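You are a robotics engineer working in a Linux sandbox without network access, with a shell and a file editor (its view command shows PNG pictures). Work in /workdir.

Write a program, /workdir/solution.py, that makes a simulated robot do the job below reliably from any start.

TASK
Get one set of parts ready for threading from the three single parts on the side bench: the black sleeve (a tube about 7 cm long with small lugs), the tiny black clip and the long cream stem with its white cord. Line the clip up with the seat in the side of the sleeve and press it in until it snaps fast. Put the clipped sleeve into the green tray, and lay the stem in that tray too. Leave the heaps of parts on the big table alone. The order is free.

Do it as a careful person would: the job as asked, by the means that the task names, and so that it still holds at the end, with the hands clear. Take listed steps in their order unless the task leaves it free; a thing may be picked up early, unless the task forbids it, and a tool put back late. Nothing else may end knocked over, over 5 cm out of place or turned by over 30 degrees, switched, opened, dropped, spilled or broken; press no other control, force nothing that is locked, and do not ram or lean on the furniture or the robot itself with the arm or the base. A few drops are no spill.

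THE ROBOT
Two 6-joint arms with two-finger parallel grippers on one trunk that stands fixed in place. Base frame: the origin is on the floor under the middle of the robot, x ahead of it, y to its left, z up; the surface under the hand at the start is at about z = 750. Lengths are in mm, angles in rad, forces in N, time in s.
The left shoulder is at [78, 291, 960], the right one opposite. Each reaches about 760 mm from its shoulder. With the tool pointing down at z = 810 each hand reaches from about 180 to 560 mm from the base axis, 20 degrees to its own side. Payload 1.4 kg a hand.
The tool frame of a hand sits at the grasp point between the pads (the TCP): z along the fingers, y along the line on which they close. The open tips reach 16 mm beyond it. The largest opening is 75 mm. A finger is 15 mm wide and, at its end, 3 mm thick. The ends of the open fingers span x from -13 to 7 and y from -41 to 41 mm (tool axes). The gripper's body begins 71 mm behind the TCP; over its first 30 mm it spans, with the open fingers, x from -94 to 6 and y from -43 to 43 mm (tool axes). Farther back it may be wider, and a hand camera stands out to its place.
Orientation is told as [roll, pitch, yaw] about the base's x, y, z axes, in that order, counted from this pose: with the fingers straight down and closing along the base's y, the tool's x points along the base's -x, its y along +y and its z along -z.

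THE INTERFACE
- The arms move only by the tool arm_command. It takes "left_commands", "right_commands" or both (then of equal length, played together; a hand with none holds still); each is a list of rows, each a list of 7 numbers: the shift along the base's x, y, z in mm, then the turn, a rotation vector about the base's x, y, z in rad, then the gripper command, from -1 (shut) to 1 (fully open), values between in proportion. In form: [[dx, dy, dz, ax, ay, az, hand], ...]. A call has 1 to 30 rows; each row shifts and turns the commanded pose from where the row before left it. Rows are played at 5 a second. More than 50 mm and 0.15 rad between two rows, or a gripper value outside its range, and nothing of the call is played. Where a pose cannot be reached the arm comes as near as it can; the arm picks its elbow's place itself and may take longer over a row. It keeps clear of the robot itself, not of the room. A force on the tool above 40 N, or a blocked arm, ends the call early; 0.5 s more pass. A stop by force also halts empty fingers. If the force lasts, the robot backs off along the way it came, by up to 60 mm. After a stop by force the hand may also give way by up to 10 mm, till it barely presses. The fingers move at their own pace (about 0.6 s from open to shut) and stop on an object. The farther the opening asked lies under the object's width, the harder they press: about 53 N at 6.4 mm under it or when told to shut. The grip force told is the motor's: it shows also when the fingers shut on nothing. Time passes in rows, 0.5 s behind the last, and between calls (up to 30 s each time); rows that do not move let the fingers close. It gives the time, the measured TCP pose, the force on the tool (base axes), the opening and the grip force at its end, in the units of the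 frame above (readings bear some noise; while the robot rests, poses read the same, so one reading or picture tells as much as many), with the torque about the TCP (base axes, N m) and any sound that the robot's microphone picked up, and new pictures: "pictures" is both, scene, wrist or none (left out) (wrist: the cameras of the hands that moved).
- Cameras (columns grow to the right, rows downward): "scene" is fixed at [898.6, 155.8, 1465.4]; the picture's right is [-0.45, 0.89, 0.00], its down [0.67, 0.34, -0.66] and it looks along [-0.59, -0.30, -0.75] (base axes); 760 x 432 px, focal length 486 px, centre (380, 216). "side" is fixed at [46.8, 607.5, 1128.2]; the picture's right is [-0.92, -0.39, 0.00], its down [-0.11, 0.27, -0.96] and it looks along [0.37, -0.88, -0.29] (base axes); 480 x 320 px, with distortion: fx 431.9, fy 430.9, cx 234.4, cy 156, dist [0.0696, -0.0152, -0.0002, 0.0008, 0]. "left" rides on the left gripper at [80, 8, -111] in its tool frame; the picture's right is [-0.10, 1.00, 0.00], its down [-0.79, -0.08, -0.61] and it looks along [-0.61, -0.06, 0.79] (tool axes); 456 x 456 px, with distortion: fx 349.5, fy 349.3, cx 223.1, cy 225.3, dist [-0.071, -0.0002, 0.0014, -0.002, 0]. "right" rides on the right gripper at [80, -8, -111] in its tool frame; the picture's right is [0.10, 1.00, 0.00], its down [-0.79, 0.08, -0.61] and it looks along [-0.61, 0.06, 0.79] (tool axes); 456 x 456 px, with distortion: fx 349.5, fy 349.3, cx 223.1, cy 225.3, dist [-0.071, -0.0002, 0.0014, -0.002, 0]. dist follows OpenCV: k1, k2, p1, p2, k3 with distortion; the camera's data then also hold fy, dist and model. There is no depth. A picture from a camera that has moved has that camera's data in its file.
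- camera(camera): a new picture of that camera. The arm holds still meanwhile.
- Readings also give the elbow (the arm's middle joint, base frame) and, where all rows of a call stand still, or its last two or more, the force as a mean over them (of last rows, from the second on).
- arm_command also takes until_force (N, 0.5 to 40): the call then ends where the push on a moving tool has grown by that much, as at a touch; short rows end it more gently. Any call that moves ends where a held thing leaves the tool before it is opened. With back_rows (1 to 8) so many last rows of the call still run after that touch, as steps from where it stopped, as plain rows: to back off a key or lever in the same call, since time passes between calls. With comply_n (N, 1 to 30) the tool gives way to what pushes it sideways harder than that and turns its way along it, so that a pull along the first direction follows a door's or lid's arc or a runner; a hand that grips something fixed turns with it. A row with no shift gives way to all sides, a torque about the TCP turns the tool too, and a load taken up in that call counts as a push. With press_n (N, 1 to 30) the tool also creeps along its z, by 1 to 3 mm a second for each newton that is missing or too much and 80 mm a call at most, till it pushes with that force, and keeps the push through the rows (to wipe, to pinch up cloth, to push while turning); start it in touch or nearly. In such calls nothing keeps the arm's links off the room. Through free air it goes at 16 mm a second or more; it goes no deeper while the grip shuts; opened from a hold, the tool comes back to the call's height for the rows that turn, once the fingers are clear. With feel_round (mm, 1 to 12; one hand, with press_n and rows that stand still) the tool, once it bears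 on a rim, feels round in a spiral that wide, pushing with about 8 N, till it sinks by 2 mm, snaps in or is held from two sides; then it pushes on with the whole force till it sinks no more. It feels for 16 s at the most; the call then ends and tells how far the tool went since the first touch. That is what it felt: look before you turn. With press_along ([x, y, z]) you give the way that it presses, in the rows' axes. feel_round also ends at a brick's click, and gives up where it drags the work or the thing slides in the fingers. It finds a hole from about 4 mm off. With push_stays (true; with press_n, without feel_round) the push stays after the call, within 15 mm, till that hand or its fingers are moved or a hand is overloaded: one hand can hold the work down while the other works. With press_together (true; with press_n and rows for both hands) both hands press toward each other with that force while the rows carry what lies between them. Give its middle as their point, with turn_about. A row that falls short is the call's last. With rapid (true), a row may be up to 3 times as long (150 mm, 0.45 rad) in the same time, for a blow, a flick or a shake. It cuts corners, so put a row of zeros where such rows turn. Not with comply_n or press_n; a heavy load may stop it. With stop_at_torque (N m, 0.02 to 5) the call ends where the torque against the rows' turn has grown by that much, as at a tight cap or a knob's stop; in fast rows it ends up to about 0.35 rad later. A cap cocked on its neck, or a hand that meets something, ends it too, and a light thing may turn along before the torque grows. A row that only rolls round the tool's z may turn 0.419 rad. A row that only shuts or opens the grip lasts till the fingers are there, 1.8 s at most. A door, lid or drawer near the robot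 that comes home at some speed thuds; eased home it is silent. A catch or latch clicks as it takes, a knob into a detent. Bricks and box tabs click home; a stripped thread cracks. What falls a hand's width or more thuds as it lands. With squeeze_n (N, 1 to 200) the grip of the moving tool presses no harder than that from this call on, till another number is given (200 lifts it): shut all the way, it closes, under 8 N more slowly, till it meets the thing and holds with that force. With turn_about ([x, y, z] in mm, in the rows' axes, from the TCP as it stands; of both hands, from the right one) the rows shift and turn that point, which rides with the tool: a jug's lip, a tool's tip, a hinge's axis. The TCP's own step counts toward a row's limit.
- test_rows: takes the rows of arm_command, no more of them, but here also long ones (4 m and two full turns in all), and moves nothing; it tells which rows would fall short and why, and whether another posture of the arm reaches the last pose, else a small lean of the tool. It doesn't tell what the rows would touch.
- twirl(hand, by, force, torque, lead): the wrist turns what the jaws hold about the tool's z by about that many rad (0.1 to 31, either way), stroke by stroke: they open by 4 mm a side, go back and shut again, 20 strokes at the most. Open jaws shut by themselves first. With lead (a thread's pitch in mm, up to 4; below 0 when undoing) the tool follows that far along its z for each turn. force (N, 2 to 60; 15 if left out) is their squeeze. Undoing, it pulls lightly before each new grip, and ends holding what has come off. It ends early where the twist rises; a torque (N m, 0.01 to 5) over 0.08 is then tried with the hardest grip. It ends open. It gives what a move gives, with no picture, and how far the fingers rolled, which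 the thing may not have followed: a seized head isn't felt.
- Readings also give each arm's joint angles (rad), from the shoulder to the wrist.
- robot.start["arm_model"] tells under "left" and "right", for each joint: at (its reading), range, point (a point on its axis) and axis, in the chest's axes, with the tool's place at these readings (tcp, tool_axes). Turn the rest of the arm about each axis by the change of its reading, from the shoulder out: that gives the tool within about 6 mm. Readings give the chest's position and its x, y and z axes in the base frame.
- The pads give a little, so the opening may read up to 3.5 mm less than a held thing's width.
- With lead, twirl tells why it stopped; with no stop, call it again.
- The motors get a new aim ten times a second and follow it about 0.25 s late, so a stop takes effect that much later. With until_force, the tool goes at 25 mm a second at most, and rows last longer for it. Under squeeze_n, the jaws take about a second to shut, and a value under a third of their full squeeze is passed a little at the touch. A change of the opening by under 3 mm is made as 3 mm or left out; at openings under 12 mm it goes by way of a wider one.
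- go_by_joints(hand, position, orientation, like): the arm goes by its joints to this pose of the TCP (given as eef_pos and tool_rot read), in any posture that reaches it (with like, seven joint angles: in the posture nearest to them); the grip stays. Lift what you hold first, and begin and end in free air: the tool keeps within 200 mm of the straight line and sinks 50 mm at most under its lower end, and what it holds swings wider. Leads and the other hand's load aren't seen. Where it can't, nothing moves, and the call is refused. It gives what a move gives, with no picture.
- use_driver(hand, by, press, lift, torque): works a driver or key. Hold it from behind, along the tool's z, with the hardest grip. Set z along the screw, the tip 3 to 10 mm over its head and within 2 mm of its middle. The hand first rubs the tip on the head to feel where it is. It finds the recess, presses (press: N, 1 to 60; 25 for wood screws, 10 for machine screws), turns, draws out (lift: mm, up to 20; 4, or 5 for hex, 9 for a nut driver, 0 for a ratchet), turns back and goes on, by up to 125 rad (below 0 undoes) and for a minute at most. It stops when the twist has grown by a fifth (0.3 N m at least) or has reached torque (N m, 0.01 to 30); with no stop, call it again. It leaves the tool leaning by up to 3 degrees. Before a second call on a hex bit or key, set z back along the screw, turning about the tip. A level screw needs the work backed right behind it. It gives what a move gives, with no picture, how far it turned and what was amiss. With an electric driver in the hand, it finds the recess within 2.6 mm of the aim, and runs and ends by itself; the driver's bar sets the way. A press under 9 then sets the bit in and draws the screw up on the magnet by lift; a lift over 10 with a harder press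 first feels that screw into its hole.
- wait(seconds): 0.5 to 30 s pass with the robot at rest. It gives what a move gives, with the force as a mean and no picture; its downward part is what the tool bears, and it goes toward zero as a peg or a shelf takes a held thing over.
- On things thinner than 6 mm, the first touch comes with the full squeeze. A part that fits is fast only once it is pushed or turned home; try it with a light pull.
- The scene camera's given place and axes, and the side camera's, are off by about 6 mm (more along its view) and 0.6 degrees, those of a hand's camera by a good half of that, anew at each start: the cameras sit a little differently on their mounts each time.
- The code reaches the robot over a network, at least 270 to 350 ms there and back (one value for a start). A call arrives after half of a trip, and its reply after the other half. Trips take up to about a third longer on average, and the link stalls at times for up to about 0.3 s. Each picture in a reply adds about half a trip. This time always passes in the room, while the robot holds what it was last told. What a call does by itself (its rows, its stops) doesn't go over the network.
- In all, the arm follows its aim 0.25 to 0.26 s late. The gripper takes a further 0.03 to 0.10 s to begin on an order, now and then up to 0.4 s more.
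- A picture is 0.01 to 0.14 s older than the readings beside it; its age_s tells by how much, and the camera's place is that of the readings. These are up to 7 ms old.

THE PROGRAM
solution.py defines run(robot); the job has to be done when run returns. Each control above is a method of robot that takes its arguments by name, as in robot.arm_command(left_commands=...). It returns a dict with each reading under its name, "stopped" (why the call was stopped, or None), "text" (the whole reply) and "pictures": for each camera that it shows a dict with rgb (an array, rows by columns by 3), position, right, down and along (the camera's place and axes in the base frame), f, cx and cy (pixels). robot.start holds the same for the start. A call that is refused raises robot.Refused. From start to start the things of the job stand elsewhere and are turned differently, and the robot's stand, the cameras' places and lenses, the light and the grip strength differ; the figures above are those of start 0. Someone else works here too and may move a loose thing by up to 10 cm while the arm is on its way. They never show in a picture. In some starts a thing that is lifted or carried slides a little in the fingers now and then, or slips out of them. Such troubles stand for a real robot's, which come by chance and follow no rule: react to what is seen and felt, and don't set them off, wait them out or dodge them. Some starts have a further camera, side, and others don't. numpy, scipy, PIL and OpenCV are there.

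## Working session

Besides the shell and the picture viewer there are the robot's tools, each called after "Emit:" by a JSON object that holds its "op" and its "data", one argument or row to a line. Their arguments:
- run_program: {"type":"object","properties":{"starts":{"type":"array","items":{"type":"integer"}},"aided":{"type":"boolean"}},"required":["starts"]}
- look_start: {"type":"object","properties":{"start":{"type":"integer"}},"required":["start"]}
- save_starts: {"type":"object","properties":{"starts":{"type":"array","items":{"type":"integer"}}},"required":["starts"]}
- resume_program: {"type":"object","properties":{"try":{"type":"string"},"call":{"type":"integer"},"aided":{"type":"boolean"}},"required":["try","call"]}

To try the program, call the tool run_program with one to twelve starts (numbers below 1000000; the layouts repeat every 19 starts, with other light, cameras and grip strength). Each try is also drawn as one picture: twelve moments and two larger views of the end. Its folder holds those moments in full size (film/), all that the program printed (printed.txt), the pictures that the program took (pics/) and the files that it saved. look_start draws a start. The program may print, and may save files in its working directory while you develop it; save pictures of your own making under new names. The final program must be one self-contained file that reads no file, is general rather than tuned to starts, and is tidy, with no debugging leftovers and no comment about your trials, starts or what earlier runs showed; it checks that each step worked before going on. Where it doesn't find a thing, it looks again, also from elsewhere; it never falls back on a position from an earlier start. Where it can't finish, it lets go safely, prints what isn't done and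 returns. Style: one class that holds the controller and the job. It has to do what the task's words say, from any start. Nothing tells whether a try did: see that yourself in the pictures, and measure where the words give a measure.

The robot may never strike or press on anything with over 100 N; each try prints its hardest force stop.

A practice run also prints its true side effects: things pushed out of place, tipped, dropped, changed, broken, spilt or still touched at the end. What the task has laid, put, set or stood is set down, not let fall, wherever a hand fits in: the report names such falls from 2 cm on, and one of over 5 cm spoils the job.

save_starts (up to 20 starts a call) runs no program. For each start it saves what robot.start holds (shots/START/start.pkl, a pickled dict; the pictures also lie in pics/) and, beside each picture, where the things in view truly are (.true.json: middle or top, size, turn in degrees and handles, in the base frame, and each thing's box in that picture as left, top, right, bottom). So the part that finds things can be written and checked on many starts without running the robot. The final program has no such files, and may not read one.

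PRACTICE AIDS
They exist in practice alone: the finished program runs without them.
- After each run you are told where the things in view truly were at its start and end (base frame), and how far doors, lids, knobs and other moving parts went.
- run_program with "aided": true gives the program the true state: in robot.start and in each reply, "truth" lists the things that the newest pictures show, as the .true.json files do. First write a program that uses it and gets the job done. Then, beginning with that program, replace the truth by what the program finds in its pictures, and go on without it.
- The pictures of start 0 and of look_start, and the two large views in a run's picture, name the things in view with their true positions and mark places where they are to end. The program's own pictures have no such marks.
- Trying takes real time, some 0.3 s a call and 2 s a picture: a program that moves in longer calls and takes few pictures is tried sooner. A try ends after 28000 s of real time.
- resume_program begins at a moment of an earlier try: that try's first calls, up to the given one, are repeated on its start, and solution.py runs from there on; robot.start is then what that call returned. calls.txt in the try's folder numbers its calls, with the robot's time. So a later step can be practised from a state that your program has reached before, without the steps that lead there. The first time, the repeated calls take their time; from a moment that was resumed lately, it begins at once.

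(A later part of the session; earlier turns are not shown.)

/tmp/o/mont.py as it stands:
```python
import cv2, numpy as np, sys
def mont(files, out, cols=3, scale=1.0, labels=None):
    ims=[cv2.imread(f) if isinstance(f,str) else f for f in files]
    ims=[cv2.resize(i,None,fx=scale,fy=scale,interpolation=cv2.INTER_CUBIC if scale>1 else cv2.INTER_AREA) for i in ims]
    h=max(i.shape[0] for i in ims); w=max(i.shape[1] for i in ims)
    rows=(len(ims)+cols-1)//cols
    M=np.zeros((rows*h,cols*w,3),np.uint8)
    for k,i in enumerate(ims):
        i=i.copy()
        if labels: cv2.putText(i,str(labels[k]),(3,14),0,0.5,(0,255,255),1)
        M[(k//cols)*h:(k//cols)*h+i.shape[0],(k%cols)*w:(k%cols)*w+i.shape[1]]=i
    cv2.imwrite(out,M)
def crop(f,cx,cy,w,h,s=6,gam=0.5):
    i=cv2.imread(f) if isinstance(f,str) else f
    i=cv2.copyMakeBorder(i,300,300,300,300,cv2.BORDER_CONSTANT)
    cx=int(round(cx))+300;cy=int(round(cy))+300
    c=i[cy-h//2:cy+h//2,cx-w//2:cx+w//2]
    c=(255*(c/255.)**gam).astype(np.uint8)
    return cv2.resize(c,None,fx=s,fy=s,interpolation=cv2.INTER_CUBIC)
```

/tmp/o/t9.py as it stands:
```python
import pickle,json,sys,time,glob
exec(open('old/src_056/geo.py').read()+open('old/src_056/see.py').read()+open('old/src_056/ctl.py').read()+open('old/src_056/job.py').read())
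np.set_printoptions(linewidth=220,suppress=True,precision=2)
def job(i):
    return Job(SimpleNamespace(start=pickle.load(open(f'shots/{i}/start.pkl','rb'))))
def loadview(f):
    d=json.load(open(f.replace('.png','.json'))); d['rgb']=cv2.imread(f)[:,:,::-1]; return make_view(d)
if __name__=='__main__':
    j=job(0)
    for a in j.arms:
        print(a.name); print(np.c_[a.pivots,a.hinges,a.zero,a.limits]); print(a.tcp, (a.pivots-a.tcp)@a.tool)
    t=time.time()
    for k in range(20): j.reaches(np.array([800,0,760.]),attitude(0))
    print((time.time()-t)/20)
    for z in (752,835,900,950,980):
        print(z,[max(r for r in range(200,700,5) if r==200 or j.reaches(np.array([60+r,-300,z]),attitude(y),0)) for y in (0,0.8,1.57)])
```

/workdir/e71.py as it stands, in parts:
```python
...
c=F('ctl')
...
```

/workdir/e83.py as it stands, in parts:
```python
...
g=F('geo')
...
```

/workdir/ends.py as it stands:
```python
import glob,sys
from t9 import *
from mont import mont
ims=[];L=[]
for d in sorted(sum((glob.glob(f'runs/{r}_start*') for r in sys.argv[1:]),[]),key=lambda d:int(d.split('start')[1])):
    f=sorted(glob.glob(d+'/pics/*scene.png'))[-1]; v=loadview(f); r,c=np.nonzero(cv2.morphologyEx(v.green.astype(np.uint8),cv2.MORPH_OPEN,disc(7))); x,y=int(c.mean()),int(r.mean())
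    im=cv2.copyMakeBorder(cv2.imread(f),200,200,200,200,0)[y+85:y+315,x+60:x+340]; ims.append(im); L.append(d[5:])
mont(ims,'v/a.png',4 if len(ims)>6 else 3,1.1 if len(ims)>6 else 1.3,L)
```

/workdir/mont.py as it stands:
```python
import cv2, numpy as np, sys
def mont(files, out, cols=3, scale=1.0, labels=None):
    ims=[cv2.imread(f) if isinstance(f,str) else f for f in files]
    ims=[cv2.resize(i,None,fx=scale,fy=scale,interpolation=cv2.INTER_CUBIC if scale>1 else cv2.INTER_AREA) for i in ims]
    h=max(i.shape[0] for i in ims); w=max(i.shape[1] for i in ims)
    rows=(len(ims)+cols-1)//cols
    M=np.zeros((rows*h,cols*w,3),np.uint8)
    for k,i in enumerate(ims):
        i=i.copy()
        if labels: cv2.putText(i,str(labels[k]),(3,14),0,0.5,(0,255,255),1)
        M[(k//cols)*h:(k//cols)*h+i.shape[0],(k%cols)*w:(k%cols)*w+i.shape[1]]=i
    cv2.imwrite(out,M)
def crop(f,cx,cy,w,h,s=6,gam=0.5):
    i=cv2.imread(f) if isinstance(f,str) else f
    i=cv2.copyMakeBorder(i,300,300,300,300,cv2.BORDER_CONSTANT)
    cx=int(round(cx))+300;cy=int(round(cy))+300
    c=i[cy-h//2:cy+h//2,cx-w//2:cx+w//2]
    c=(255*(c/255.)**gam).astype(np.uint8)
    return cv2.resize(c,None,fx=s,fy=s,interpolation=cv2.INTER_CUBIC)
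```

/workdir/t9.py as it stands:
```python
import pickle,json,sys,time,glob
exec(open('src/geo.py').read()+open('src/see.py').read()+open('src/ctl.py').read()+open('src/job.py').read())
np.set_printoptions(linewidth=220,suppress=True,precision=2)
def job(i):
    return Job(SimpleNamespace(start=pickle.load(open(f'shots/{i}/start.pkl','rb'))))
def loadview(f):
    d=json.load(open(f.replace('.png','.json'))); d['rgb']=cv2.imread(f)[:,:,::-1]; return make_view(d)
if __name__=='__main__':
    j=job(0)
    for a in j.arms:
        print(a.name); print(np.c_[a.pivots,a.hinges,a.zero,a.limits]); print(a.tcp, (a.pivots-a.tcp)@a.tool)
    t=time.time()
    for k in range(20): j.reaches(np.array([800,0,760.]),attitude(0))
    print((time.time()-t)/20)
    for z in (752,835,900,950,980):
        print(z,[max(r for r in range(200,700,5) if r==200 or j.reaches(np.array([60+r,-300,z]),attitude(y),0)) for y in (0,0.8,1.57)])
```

Emit:
{"op": "run_program", "data": {
  "starts": [2054,2055,2056,2057,2058,2059,2060,2061,2062,2063,2064,2065]
}}

```text
start 2054: the program ran to its end; ended at 306 s after 205 calls; force stops 0; side effects: none; picture: runs/095_start2054/film.png
truly, at the start (base frame, mm): spare black sleeve middle [418.0, 144.0, 758.0], turned -70.0 degrees; green tray middle [525.0, -123.0, 776.0], turned 2.0 degrees; spare stem middle [389.0, -24.0, 754.0], turned 10.0 degrees; loose clip middle [280.0, 120.0, 752.0], turned 180.0 degrees; stem's tied cord middle [289.0, -141.0, 752.0]
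truly, at the end (base frame, mm): spare black sleeve middle [550.0, -63.0, 762.0], turned -91.0 degrees; green tray middle [517.0, -130.0, 772.0], turned 1.0 degrees; spare stem middle [486.0, -135.0, 759.0], turned 89.0 degrees; stem's tied cord middle [536.0, -208.0, 756.0]; white tip middle [489.0, -21.0, 757.0], turned to -1.2 degrees (shut 0.0, open 90.0)
truly, parts that move: white tip turns from 0 (shut) to 90 (open) degrees: -1.2 at the start, -85.1 to -1.2 on the way, -1.2 at the end
Done.

start 2055: the program ran to its end; ended at 317 s after 204 calls; force stops 0; side effects: none; picture: runs/095_start2055/film.png
truly, at the start (base frame, mm): spare black sleeve middle [334.0, 154.0, 758.0], turned 30.0 degrees; green tray middle [525.0, -123.0, 776.0], turned 2.0 degrees; spare stem middle [389.0, -24.0, 754.0], turned 10.0 degrees; loose clip middle [280.0, 120.0, 752.0], turned 180.0 degrees; stem's tied cord middle [289.0, -141.0, 752.0]
truly, at the end (base frame, mm): spare black sleeve middle [546.0, -56.0, 762.0], turned -91.0 degrees; green tray middle [523.0, -129.0, 772.0], turned 2.0 degrees; spare stem middle [494.0, -99.0, 759.0], turned 91.0 degrees; stem's tied cord middle [537.0, -192.0, 756.0]; white tip middle [492.0, 16.0, 757.0], turned to -1.2 degrees (shut 0.0, open 90.0)
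truly, parts that move: white tip turns from 0 (shut) to 90 (open) degrees: -1.2 at the start, -77.6 to -1.2 on the way, -1.2 at the end
Done.

start 2056: the program ran to its end; ended at 341 s after 220 calls; force stops 0; side effects: none; picture: runs/095_start2056/film.png
truly, at the start (base frame, mm): spare black sleeve middle [432.0, 133.0, 758.0], turned 14.0 degrees; green tray middle [575.0, -123.0, 776.0], turned 2.0 degrees; spare stem middle [439.0, -24.0, 754.0], turned 10.0 degrees; stem's tied cord middle [339.0, -141.0, 752.0]; loose clip middle [330.0, 120.0, 752.0], turned 180.0 degrees
truly, at the end (base frame, mm): spare black sleeve middle [604.0, -85.0, 762.0], turned 91.0 degrees; green tray middle [575.0, -131.0, 772.0], turned 1.0 degrees; spare stem middle [545.0, -133.0, 759.0], turned 90.0 degrees; stem's tied cord middle [585.0, -223.0, 756.0]
truly, parts that move: white tip turns from 0 (shut) to 90 (open) degrees: -1.2 at the start, -77.7 to -1.2 on the way, -1.2 at the end
Done.

start 2057: the program ran to its end; ended at 335 s after 222 calls; force stops 0; side effects: none; picture: runs/095_start2057/film.png
truly, at the start (base frame, mm): spare black sleeve middle [394.0, 142.0, 758.0], turned -62.0 degrees; green tray middle [525.0, -173.0, 776.0], turned 2.0 degrees; spare stem middle [389.0, -74.0, 754.0], turned 10.0 degrees; loose clip middle [280.0, 70.0, 752.0], turned 180.0 degrees; stem's tied cord middle [289.0, -191.0, 752.0]
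truly, at the end (base frame, mm): spare black sleeve middle [567.0, -125.0, 762.0], turned -91.0 degrees; green tray middle [522.0, -180.0, 772.0], turned 2.0 degrees; spare stem middle [493.0, -196.0, 759.0], turned -88.0 degrees; white tip middle [497.0, -311.0, 757.0], turned to -1.2 degrees (shut 0.0, open 90.0); stem's tied cord middle [480.0, -129.0, 756.0]; loose clip middle [567.0, -127.0, 771.0], turned 88.0 degrees
truly, parts that move: white tip turns from 0 (shut) to 90 (open) degrees: -1.2 at the start, -82.1 to -1.2 on the way, -1.2 at the end
Setback: the sleeve is out of reach.
Done.

start 2058: the program ran to its end; ended at 326 s after 207 calls; force stops 0; side effects: none; picture: runs/095_start2058/film.png
truly, at the start (base frame, mm): spare black sleeve middle [256.0, -53.0, 758.0], turned 83.0 degrees; green tray middle [520.0, -176.0, 776.0], turned 3.0 degrees; spare stem middle [383.0, -76.0, 754.0], turned 7.0 degrees; loose clip middle [280.0, 70.0, 752.0], turned 180.0 degrees; stem's tied cord middle [245.0, -162.0, 760.0]
truly, at the end (base frame, mm): spare black sleeve middle [546.0, -259.0, 762.0], turned 94.0 degrees; green tray middle [519.0, -181.0, 772.0], turned 3.0 degrees; spare stem middle [487.0, -200.0, 758.0], turned -84.0 degrees; white tip middle [492.0, -313.0, 757.0], turned to -29.8 degrees (shut 0.0, open 90.0); loose clip middle [546.0, -257.0, 771.0], turned 93.0 degrees; stem's tied cord middle [484.0, -104.0, 756.0]
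truly, parts that move: white tip turns from 0 (shut) to 90 (open) degrees: 0.6 at the start, -29.9 to 0.6 on the way, -29.8 at the end
Done.

start 2059: the program ran to its end; ended at 352 s after 229 calls; force stops 0; side effects: none; picture: runs/095_start2059/film.png
truly, at the start (base frame, mm): spare black sleeve middle [367.0, -20.0, 758.0], turned -142.0 degrees; green tray middle [623.0, 125.0, 776.0], turned 92.0 degrees; spare stem middle [524.0, -11.0, 754.0], turned 100.0 degrees; loose clip middle [380.0, -120.0, 752.0], turned -90.0 degrees; stem's tied cord middle [641.0, -111.0, 752.0]
truly, at the end (base frame, mm): spare black sleeve middle [651.0, 143.0, 762.0], turned 3.0 degrees; green tray middle [723.0, 159.0, 772.0], turned 92.0 degrees; spare stem middle [713.0, 188.0, 759.0], turned -178.0 degrees
truly, parts that move: white tip turns from 0 (shut) to 90 (open) degrees: -1 at the start, -69.5 to -1 on the way, -1.2 at the end
Setback: the tray has been moved.
Done.

start 2060: the program ran to its end; ended at 322 s after 201 calls; force stops 0; side effects: none; picture: runs/095_start2060/film.png
truly, at the start (base frame, mm): spare black sleeve middle [400.0, 204.0, 758.0], turned 168.0 degrees; green tray middle [575.0, -73.0, 776.0], turned 2.0 degrees; spare stem middle [439.0, 26.0, 754.0], turned 10.0 degrees; loose clip middle [330.0, 170.0, 752.0], turned 180.0 degrees; stem's tied cord middle [339.0, -91.0, 752.0]
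truly, at the end (base frame, mm): spare black sleeve middle [632.0, -18.0, 762.0], turned 92.0 degrees; green tray middle [582.0, -86.0, 772.0], turned 1.0 degrees; spare stem middle [553.0, -96.0, 759.0], turned 90.0 degrees
truly, parts that move: white tip turns from 0 (shut) to 90 (open) degrees: -1.2 at the start, -84.7 to -1.2 on the way, -1.2 at the end
Done.

start 2061: the program ran to its end; ended at 325 s after 201 calls; force stops 0; side effects: none; picture: runs/095_start2061/film.png
truly, at the start (base frame, mm): spare black sleeve middle [288.0, -89.0, 758.0], turned -64.0 degrees; green tray middle [575.0, -223.0, 776.0], turned 2.0 degrees; spare stem middle [439.0, -124.0, 754.0], turned 10.0 degrees; loose clip middle [330.0, 20.0, 752.0], turned 180.0 degrees; stem's tied cord middle [339.0, -241.0, 752.0]
truly, at the end (base frame, mm): spare black sleeve middle [594.0, -280.0, 762.0], turned 92.0 degrees; green tray middle [572.0, -226.0, 772.0], turned 1.0 degrees; spare stem middle [571.0, -239.0, 759.0], turned -105.0 degrees; white tip middle [542.0, -350.0, 757.0], turned to -1.2 degrees (shut 0.0, open 90.0); stem's tied cord middle [551.0, -149.0, 756.0]; loose clip middle [594.0, -278.0, 771.0], turned -89.0 degrees
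truly, parts that move: white tip turns from 0 (shut) to 90 (open) degrees: -1.2 at the start, -70.8 to -1.2 on the way, -1.2 at the end
Done.

start 2062: the program ran to its end; ended at 321 s after 214 calls; force stops 0; side effects: none; picture: runs/095_start2062/film.png
truly, at the start (base frame, mm): spare black sleeve middle [265.0, -5.0, 758.0], turned 52.0 degrees; green tray middle [525.0, -173.0, 776.0], turned 2.0 degrees; spare stem middle [389.0, -74.0, 754.0], turned 10.0 degrees; loose clip middle [280.0, 70.0, 752.0], turned 180.0 degrees; stem's tied cord middle [289.0, -191.0, 752.0]
truly, at the end (base frame, mm): spare black sleeve middle [542.0, -167.0, 762.0], turned 91.0 degrees; green tray middle [518.0, -177.0, 772.0], turned 1.0 degrees; spare stem middle [487.0, -186.0, 759.0], turned 90.0 degrees; stem's tied cord middle [497.0, -243.0, 755.0]; loose clip middle [542.0, -165.0, 771.0], turned -89.0 degrees; white tip middle [488.0, -71.0, 757.0], turned to -1.2 degrees (shut 0.0, open 90.0)
truly, parts that move: white tip turns from 0 (shut) to 90 (open) degrees: -1.2 at the start, -81.2 to -1.2 on the way, -1.2 at the end
Done.

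start 2063: the program ran to its end; ended at 313 s after 200 calls; force stops 0; side effects: none; picture: runs/095_start2063/film.png
truly, at the start (base frame, mm): spare black sleeve middle [382.0, -16.0, 758.0], turned 28.0 degrees; green tray middle [623.0, 125.0, 776.0], turned 92.0 degrees; spare stem middle [524.0, -11.0, 754.0], turned 100.0 degrees; loose clip middle [380.0, -120.0, 752.0], turned -90.0 degrees; stem's tied cord middle [641.0, -111.0, 752.0]
truly, at the end (base frame, mm): spare black sleeve middle [549.0, 112.0, 762.0], turned 2.0 degrees; green tray middle [625.0, 135.0, 772.0], turned 92.0 degrees; spare stem middle [618.0, 163.0, 759.0], turned -177.0 degrees; white tip middle [504.0, 158.0, 757.0], turned to -1.2 degrees (shut 0.0, open 90.0); loose clip middle [551.0, 112.0, 771.0], turned -178.0 degrees
truly, parts that move: white tip turns from 0 (shut) to 90 (open) degrees: -1.2 at the start, -69.4 to -1.2 on the way, -1.2 at the end
Done.

start 2064: the program ran to its end; ended at 319 s after 206 calls; force stops 0; side effects: none; picture: runs/095_start2064/film.png
truly, at the start (base frame, mm): spare black sleeve middle [420.0, 150.0, 758.0], turned 7.0 degrees; green tray middle [575.0, -73.0, 776.0], turned 2.0 degrees; spare stem middle [439.0, 26.0, 754.0], turned 10.0 degrees; loose clip middle [330.0, 170.0, 752.0], turned 180.0 degrees; stem's tied cord middle [339.0, -91.0, 752.0]
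truly, at the end (base frame, mm): spare black sleeve middle [625.0, -7.0, 762.0], turned -90.0 degrees; green tray middle [574.0, -83.0, 772.0], turned 1.0 degrees; spare stem middle [541.0, -100.0, 759.0], turned 88.0 degrees; stem's tied cord middle [590.0, -188.0, 756.0]
truly, parts that move: white tip turns from 0 (shut) to 90 (open) degrees: -1.2 at the start, -90 to -1.2 on the way, -1.2 at the end
Done.

start 2065: the program ran to its end; ended at 333 s after 210 calls; force stops 0; side effects: none; picture: runs/095_start2065/film.png
truly, at the start (base frame, mm): spare black sleeve middle [384.0, 51.0, 758.0], turned -85.0 degrees; green tray middle [525.0, -173.0, 776.0], turned 2.0 degrees; spare stem middle [389.0, -74.0, 754.0], turned 10.0 degrees; loose clip middle [280.0, 70.0, 752.0], turned 180.0 degrees; stem's tied cord middle [289.0, -191.0, 752.0]
truly, at the end (base frame, mm): spare black sleeve middle [549.0, -103.0, 762.0], turned -87.0 degrees; green tray middle [520.0, -182.0, 772.0], turned 1.0 degrees; spare stem middle [485.0, -176.0, 759.0], turned 89.0 degrees; stem's tied cord middle [532.0, -259.0, 756.0]; white tip middle [488.0, -62.0, 757.0], turned to -1.2 degrees (shut 0.0, open 90.0); loose clip middle [549.0, -105.0, 771.0], turned 94.0 degrees
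truly, parts that move: white tip turns from 0 (shut) to 90 (open) degrees: -1.2 at the start, -81.7 to -1.2 on the way, -1.2 at the end
Done.
```

```bash
cd /workdir && cmp solution.py old/solution_094.py && cmp solution.py runs/095_start2054/solution.py && echo same; python3 ends.py 095 && cp v/a.png v/ends095.png && python3 clips.py 095 && cp v/a.png v/clips095.png; cat clips.py
```

```text
same
import glob,sys
from t9 import *
from mont import mont,crop
ims=[];L=[]
for d in sorted(sum((glob.glob(f'runs/{r}_start*') for r in sys.argv[1:]),[]),key=lambda d:int(d.split('start')[1])):
    fs=sorted(f for f in glob.glob(d+'/pics/*.png') if 'left' in f or 'right' in f)
    best=None
    for f in fs[::-1][:4]:
        v=loadview(f)
        dark=(v.rgb.max(2)<70)
        g=cv2.morphologyEx(v.green.astype(np.uint8),cv2.MORPH_CLOSE,disc(45))>0
        m=cv2.morphologyEx((dark&g&~v.green).astype(np.uint8),cv2.MORPH_OPEN,disc(7))
        n,lab,st,c=cv2.connectedComponentsWithStats(m)
        if n>1:
            k=1+np.argmax(st[1:,4]); best=(f,c[k]); break
    if best is None: best=(fs[-1],(228,228))
    ims.append(cv2.resize(cv2.imread(fs[-1]),(400,400))); L.append(d[5:])
mont(ims,'v/a.png',4,0.9,L)
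```

View /workdir/v/ends095.png

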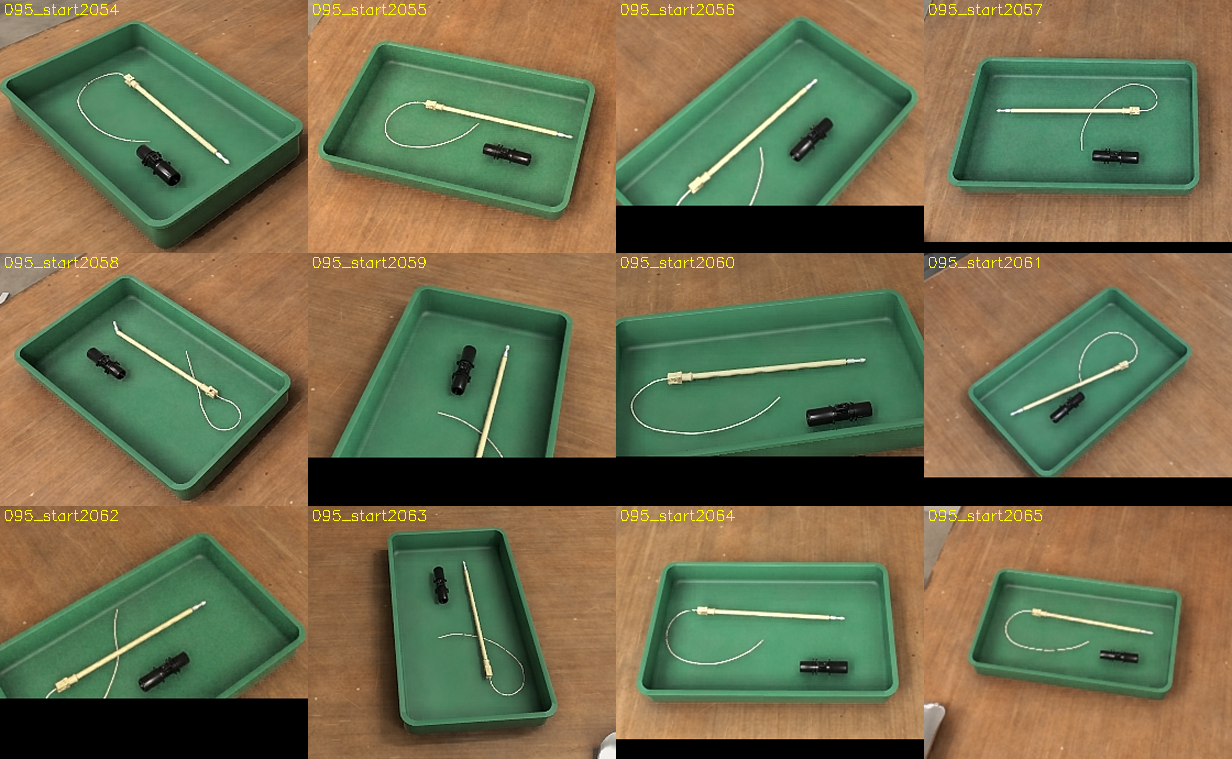

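View /workdir/v/clips095.png

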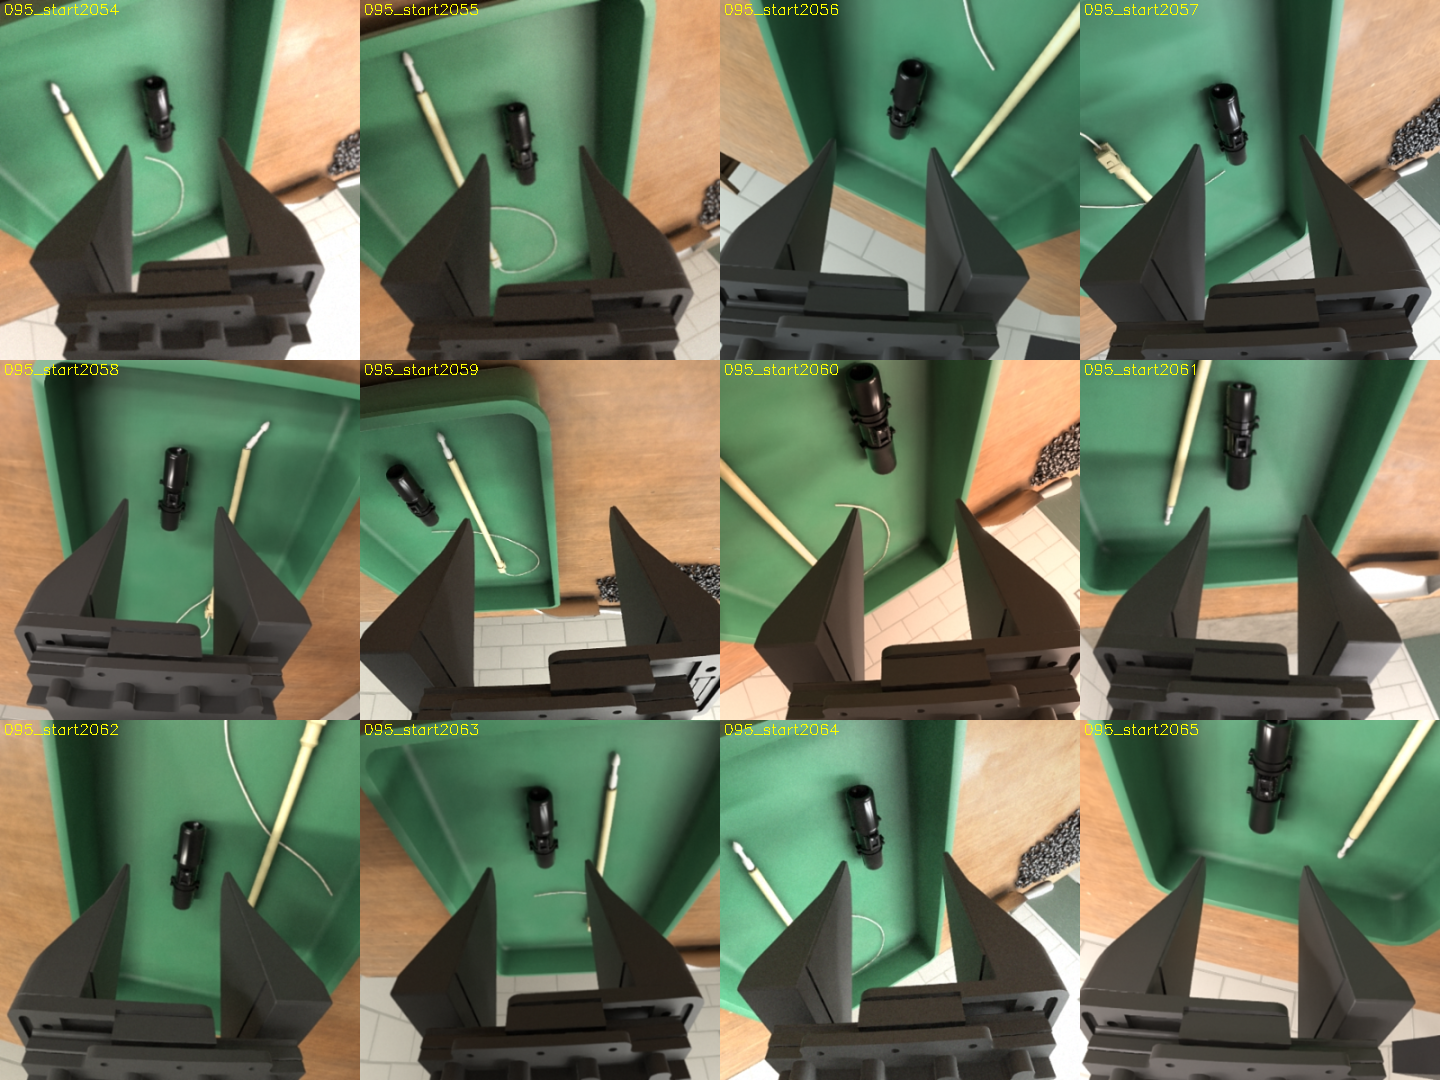

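```bash
cd /workdir && cat > t80.py <<'EOF'
import glob,cv2
from mont import mont,crop
P={2054:(158,112),2055:(160,142),2056:(187,98),2060:(152,60),2064:(146,106),2063:(181,106)}
ims=[];L=[]
def wr(s): return sorted(f for f in glob.glob(f'runs/095_start{s}/pics/*.png') if 'left' in f or 'right' in f)
for s,(x,y) in P.items():
    ims.append(crop(wr(s)[-1],x*456/360,y*456/360,80,150,4.5,0.45)); L.append(str(s)+(' ref' if s==2063 else ''))
mont(ims,'v/b.png',6,0.66,L)
f=wr(2059)[-8:]
mont(f,'v/c.png',4,0.8,[g.split('/')[-1] for g in f])
EOF
python3 t80.py
```

```text
(no output)
```

View /workdir/v/b.png

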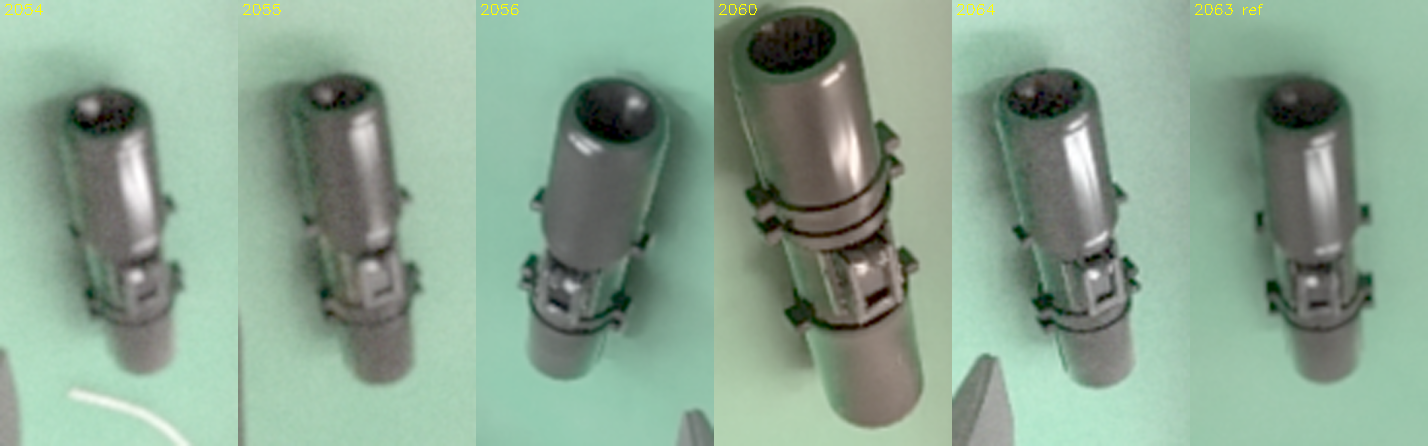

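View /workdir/v/c.png

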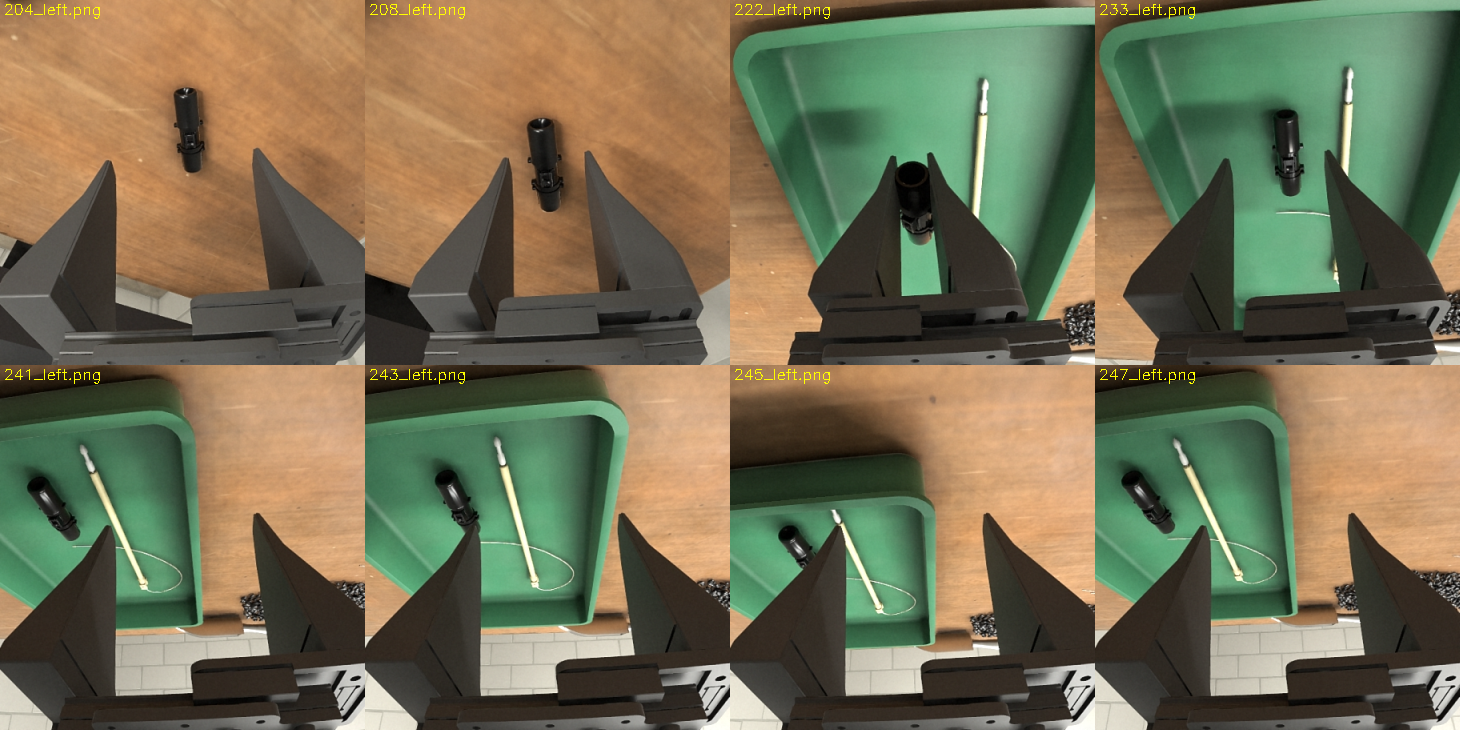

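View /workdir/runs/095_start2059/film.png

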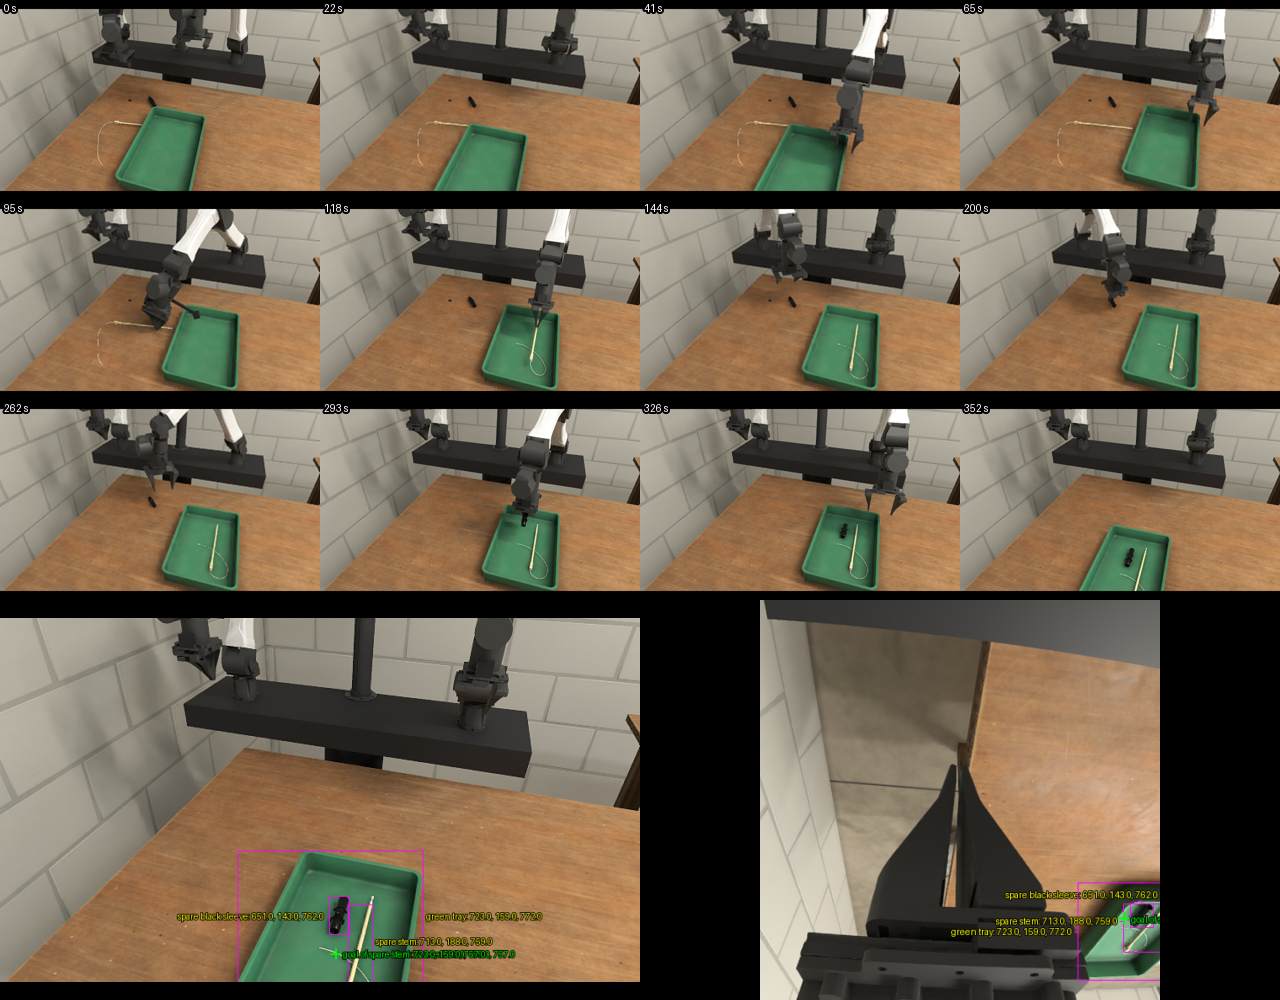

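View /workdir/runs/095_start2061/film.png

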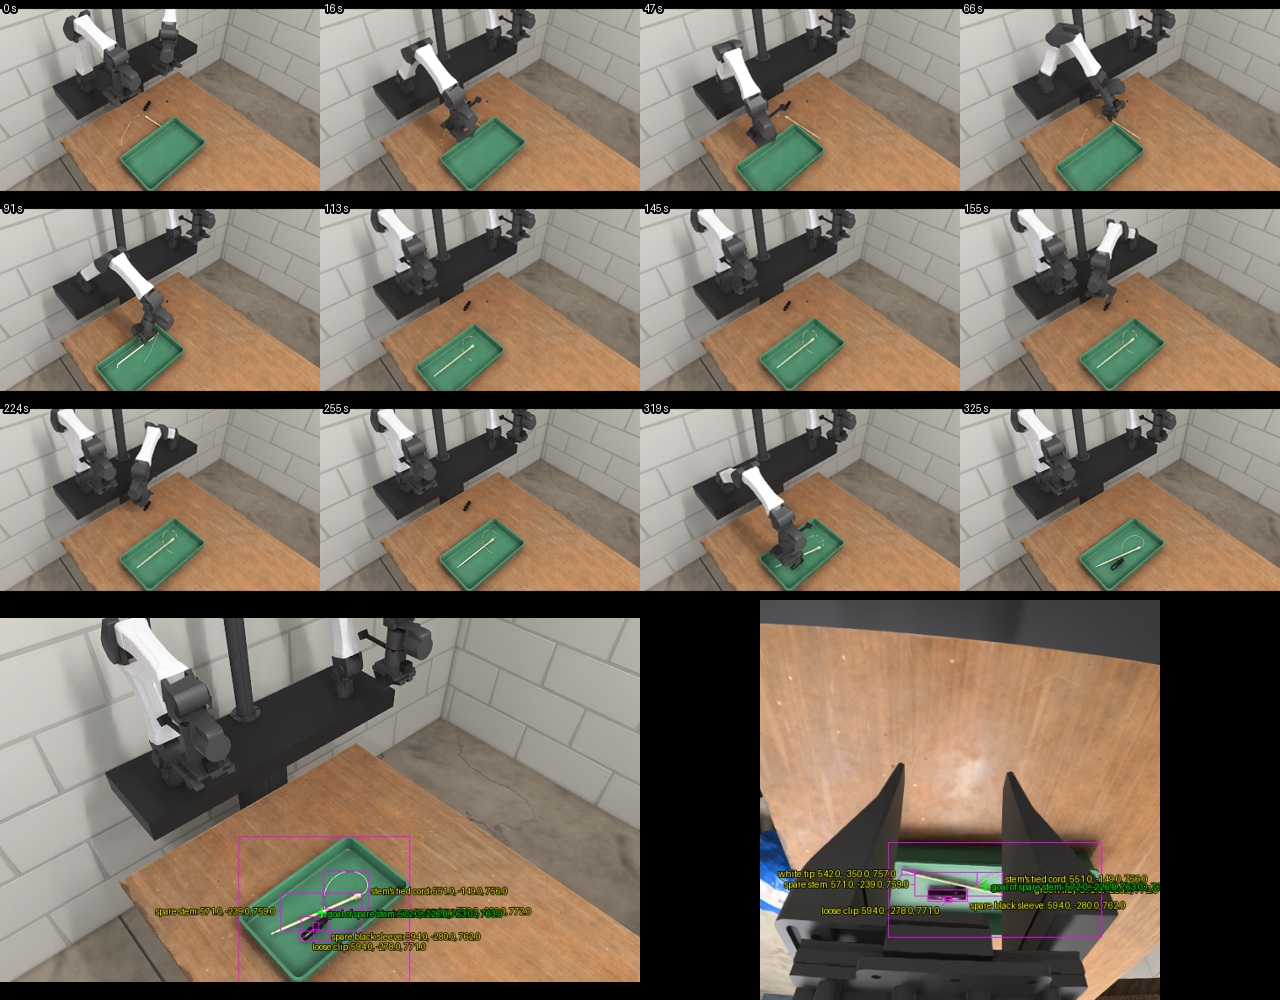

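```bash
cd /workdir && cat > t81.py <<'EOF'
import glob,cv2
from mont import mont,crop
fs=sorted(f for f in glob.glob('runs/095_start2061/pics/*.png'))[-9:]
print([f.split('/')[-1] for f in fs])
ims=[]
for f in fs:
    im=cv2.imread(f)
    if 'scene' in f: im=cv2.resize(im[200:432,260:520],(456,407),interpolation=cv2.INTER_CUBIC)
    ims.append(im)
mont(ims,'v/b.png',3,0.95,[f.split('/')[-1] for f in fs])
EOF
python3 t81.py; tail -40 runs/095_start2061/calls.txt | tr '\n' ';'
```

```text
['193_right.png', '195_right.png', '198_right.png', '200_right.png', '205_right.png', '219_scene.png', '220_right.png', '230_right.png', '234_scene.png']
162 262.6 s arm_command;163 264.5 s arm_command;164 264.8 s camera;165 266.3 s arm_command;166 266.7 s camera;167 268.4 s arm_command;168 268.8 s camera;169 270.5 s arm_command;170 270.9 s camera;171 275.6 s arm_command;172 276.8 s arm_command;173 278.1 s arm_command;174 279.2 s arm_command;175 279.5 s camera;176 281.8 s arm_command;177 283.5 s arm_command;178 285.1 s arm_command;179 286.2 s arm_command;180 288.1 s arm_command;181 290.0 s arm_command;182 291.4 s arm_command;183 298.3 s arm_command;184 299.9 s arm_command;185 301.0 s arm_command;186 302.1 s arm_command;187 302.4 s camera;188 303.0 s camera;189 304.8 s arm_command;190 306.6 s arm_command;191 308.3 s arm_command;192 309.7 s arm_command;193 310.8 s arm_command;194 313.1 s arm_command;195 315.0 s arm_command;196 316.4 s arm_command;197 318.3 s arm_command;198 318.6 s camera;199 319.9 s arm_command;200 324.0 s arm_command;201 324.4 s camera;
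```

View /workdir/v/b.png

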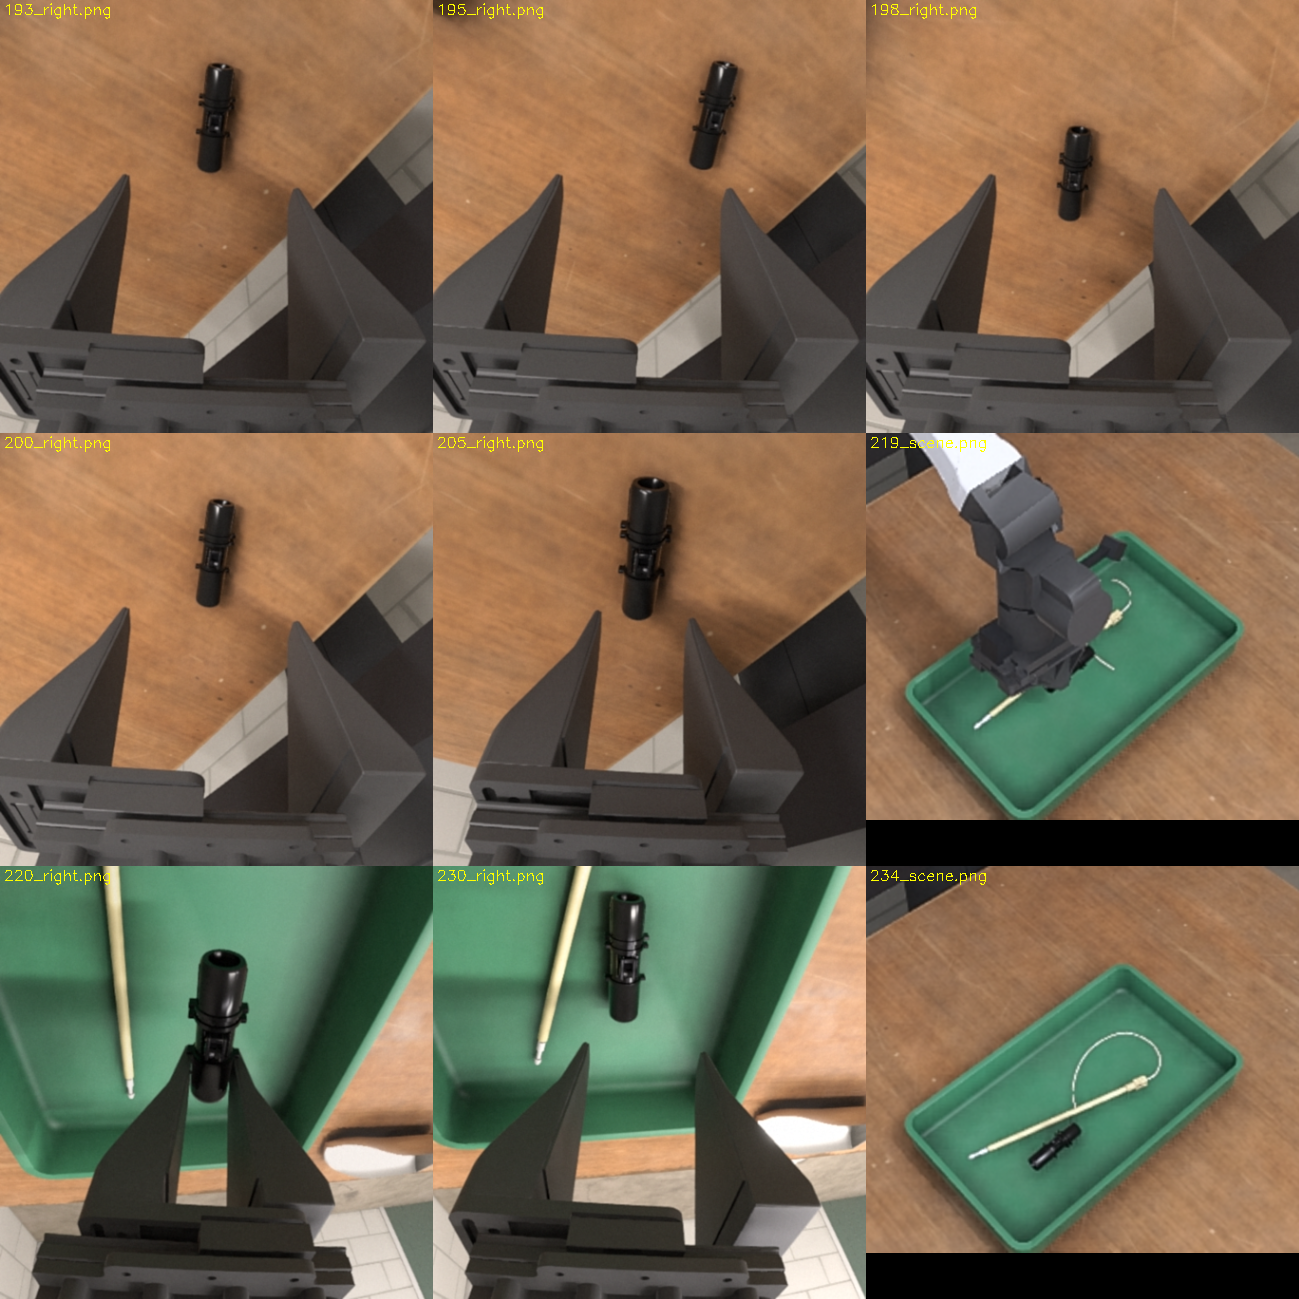

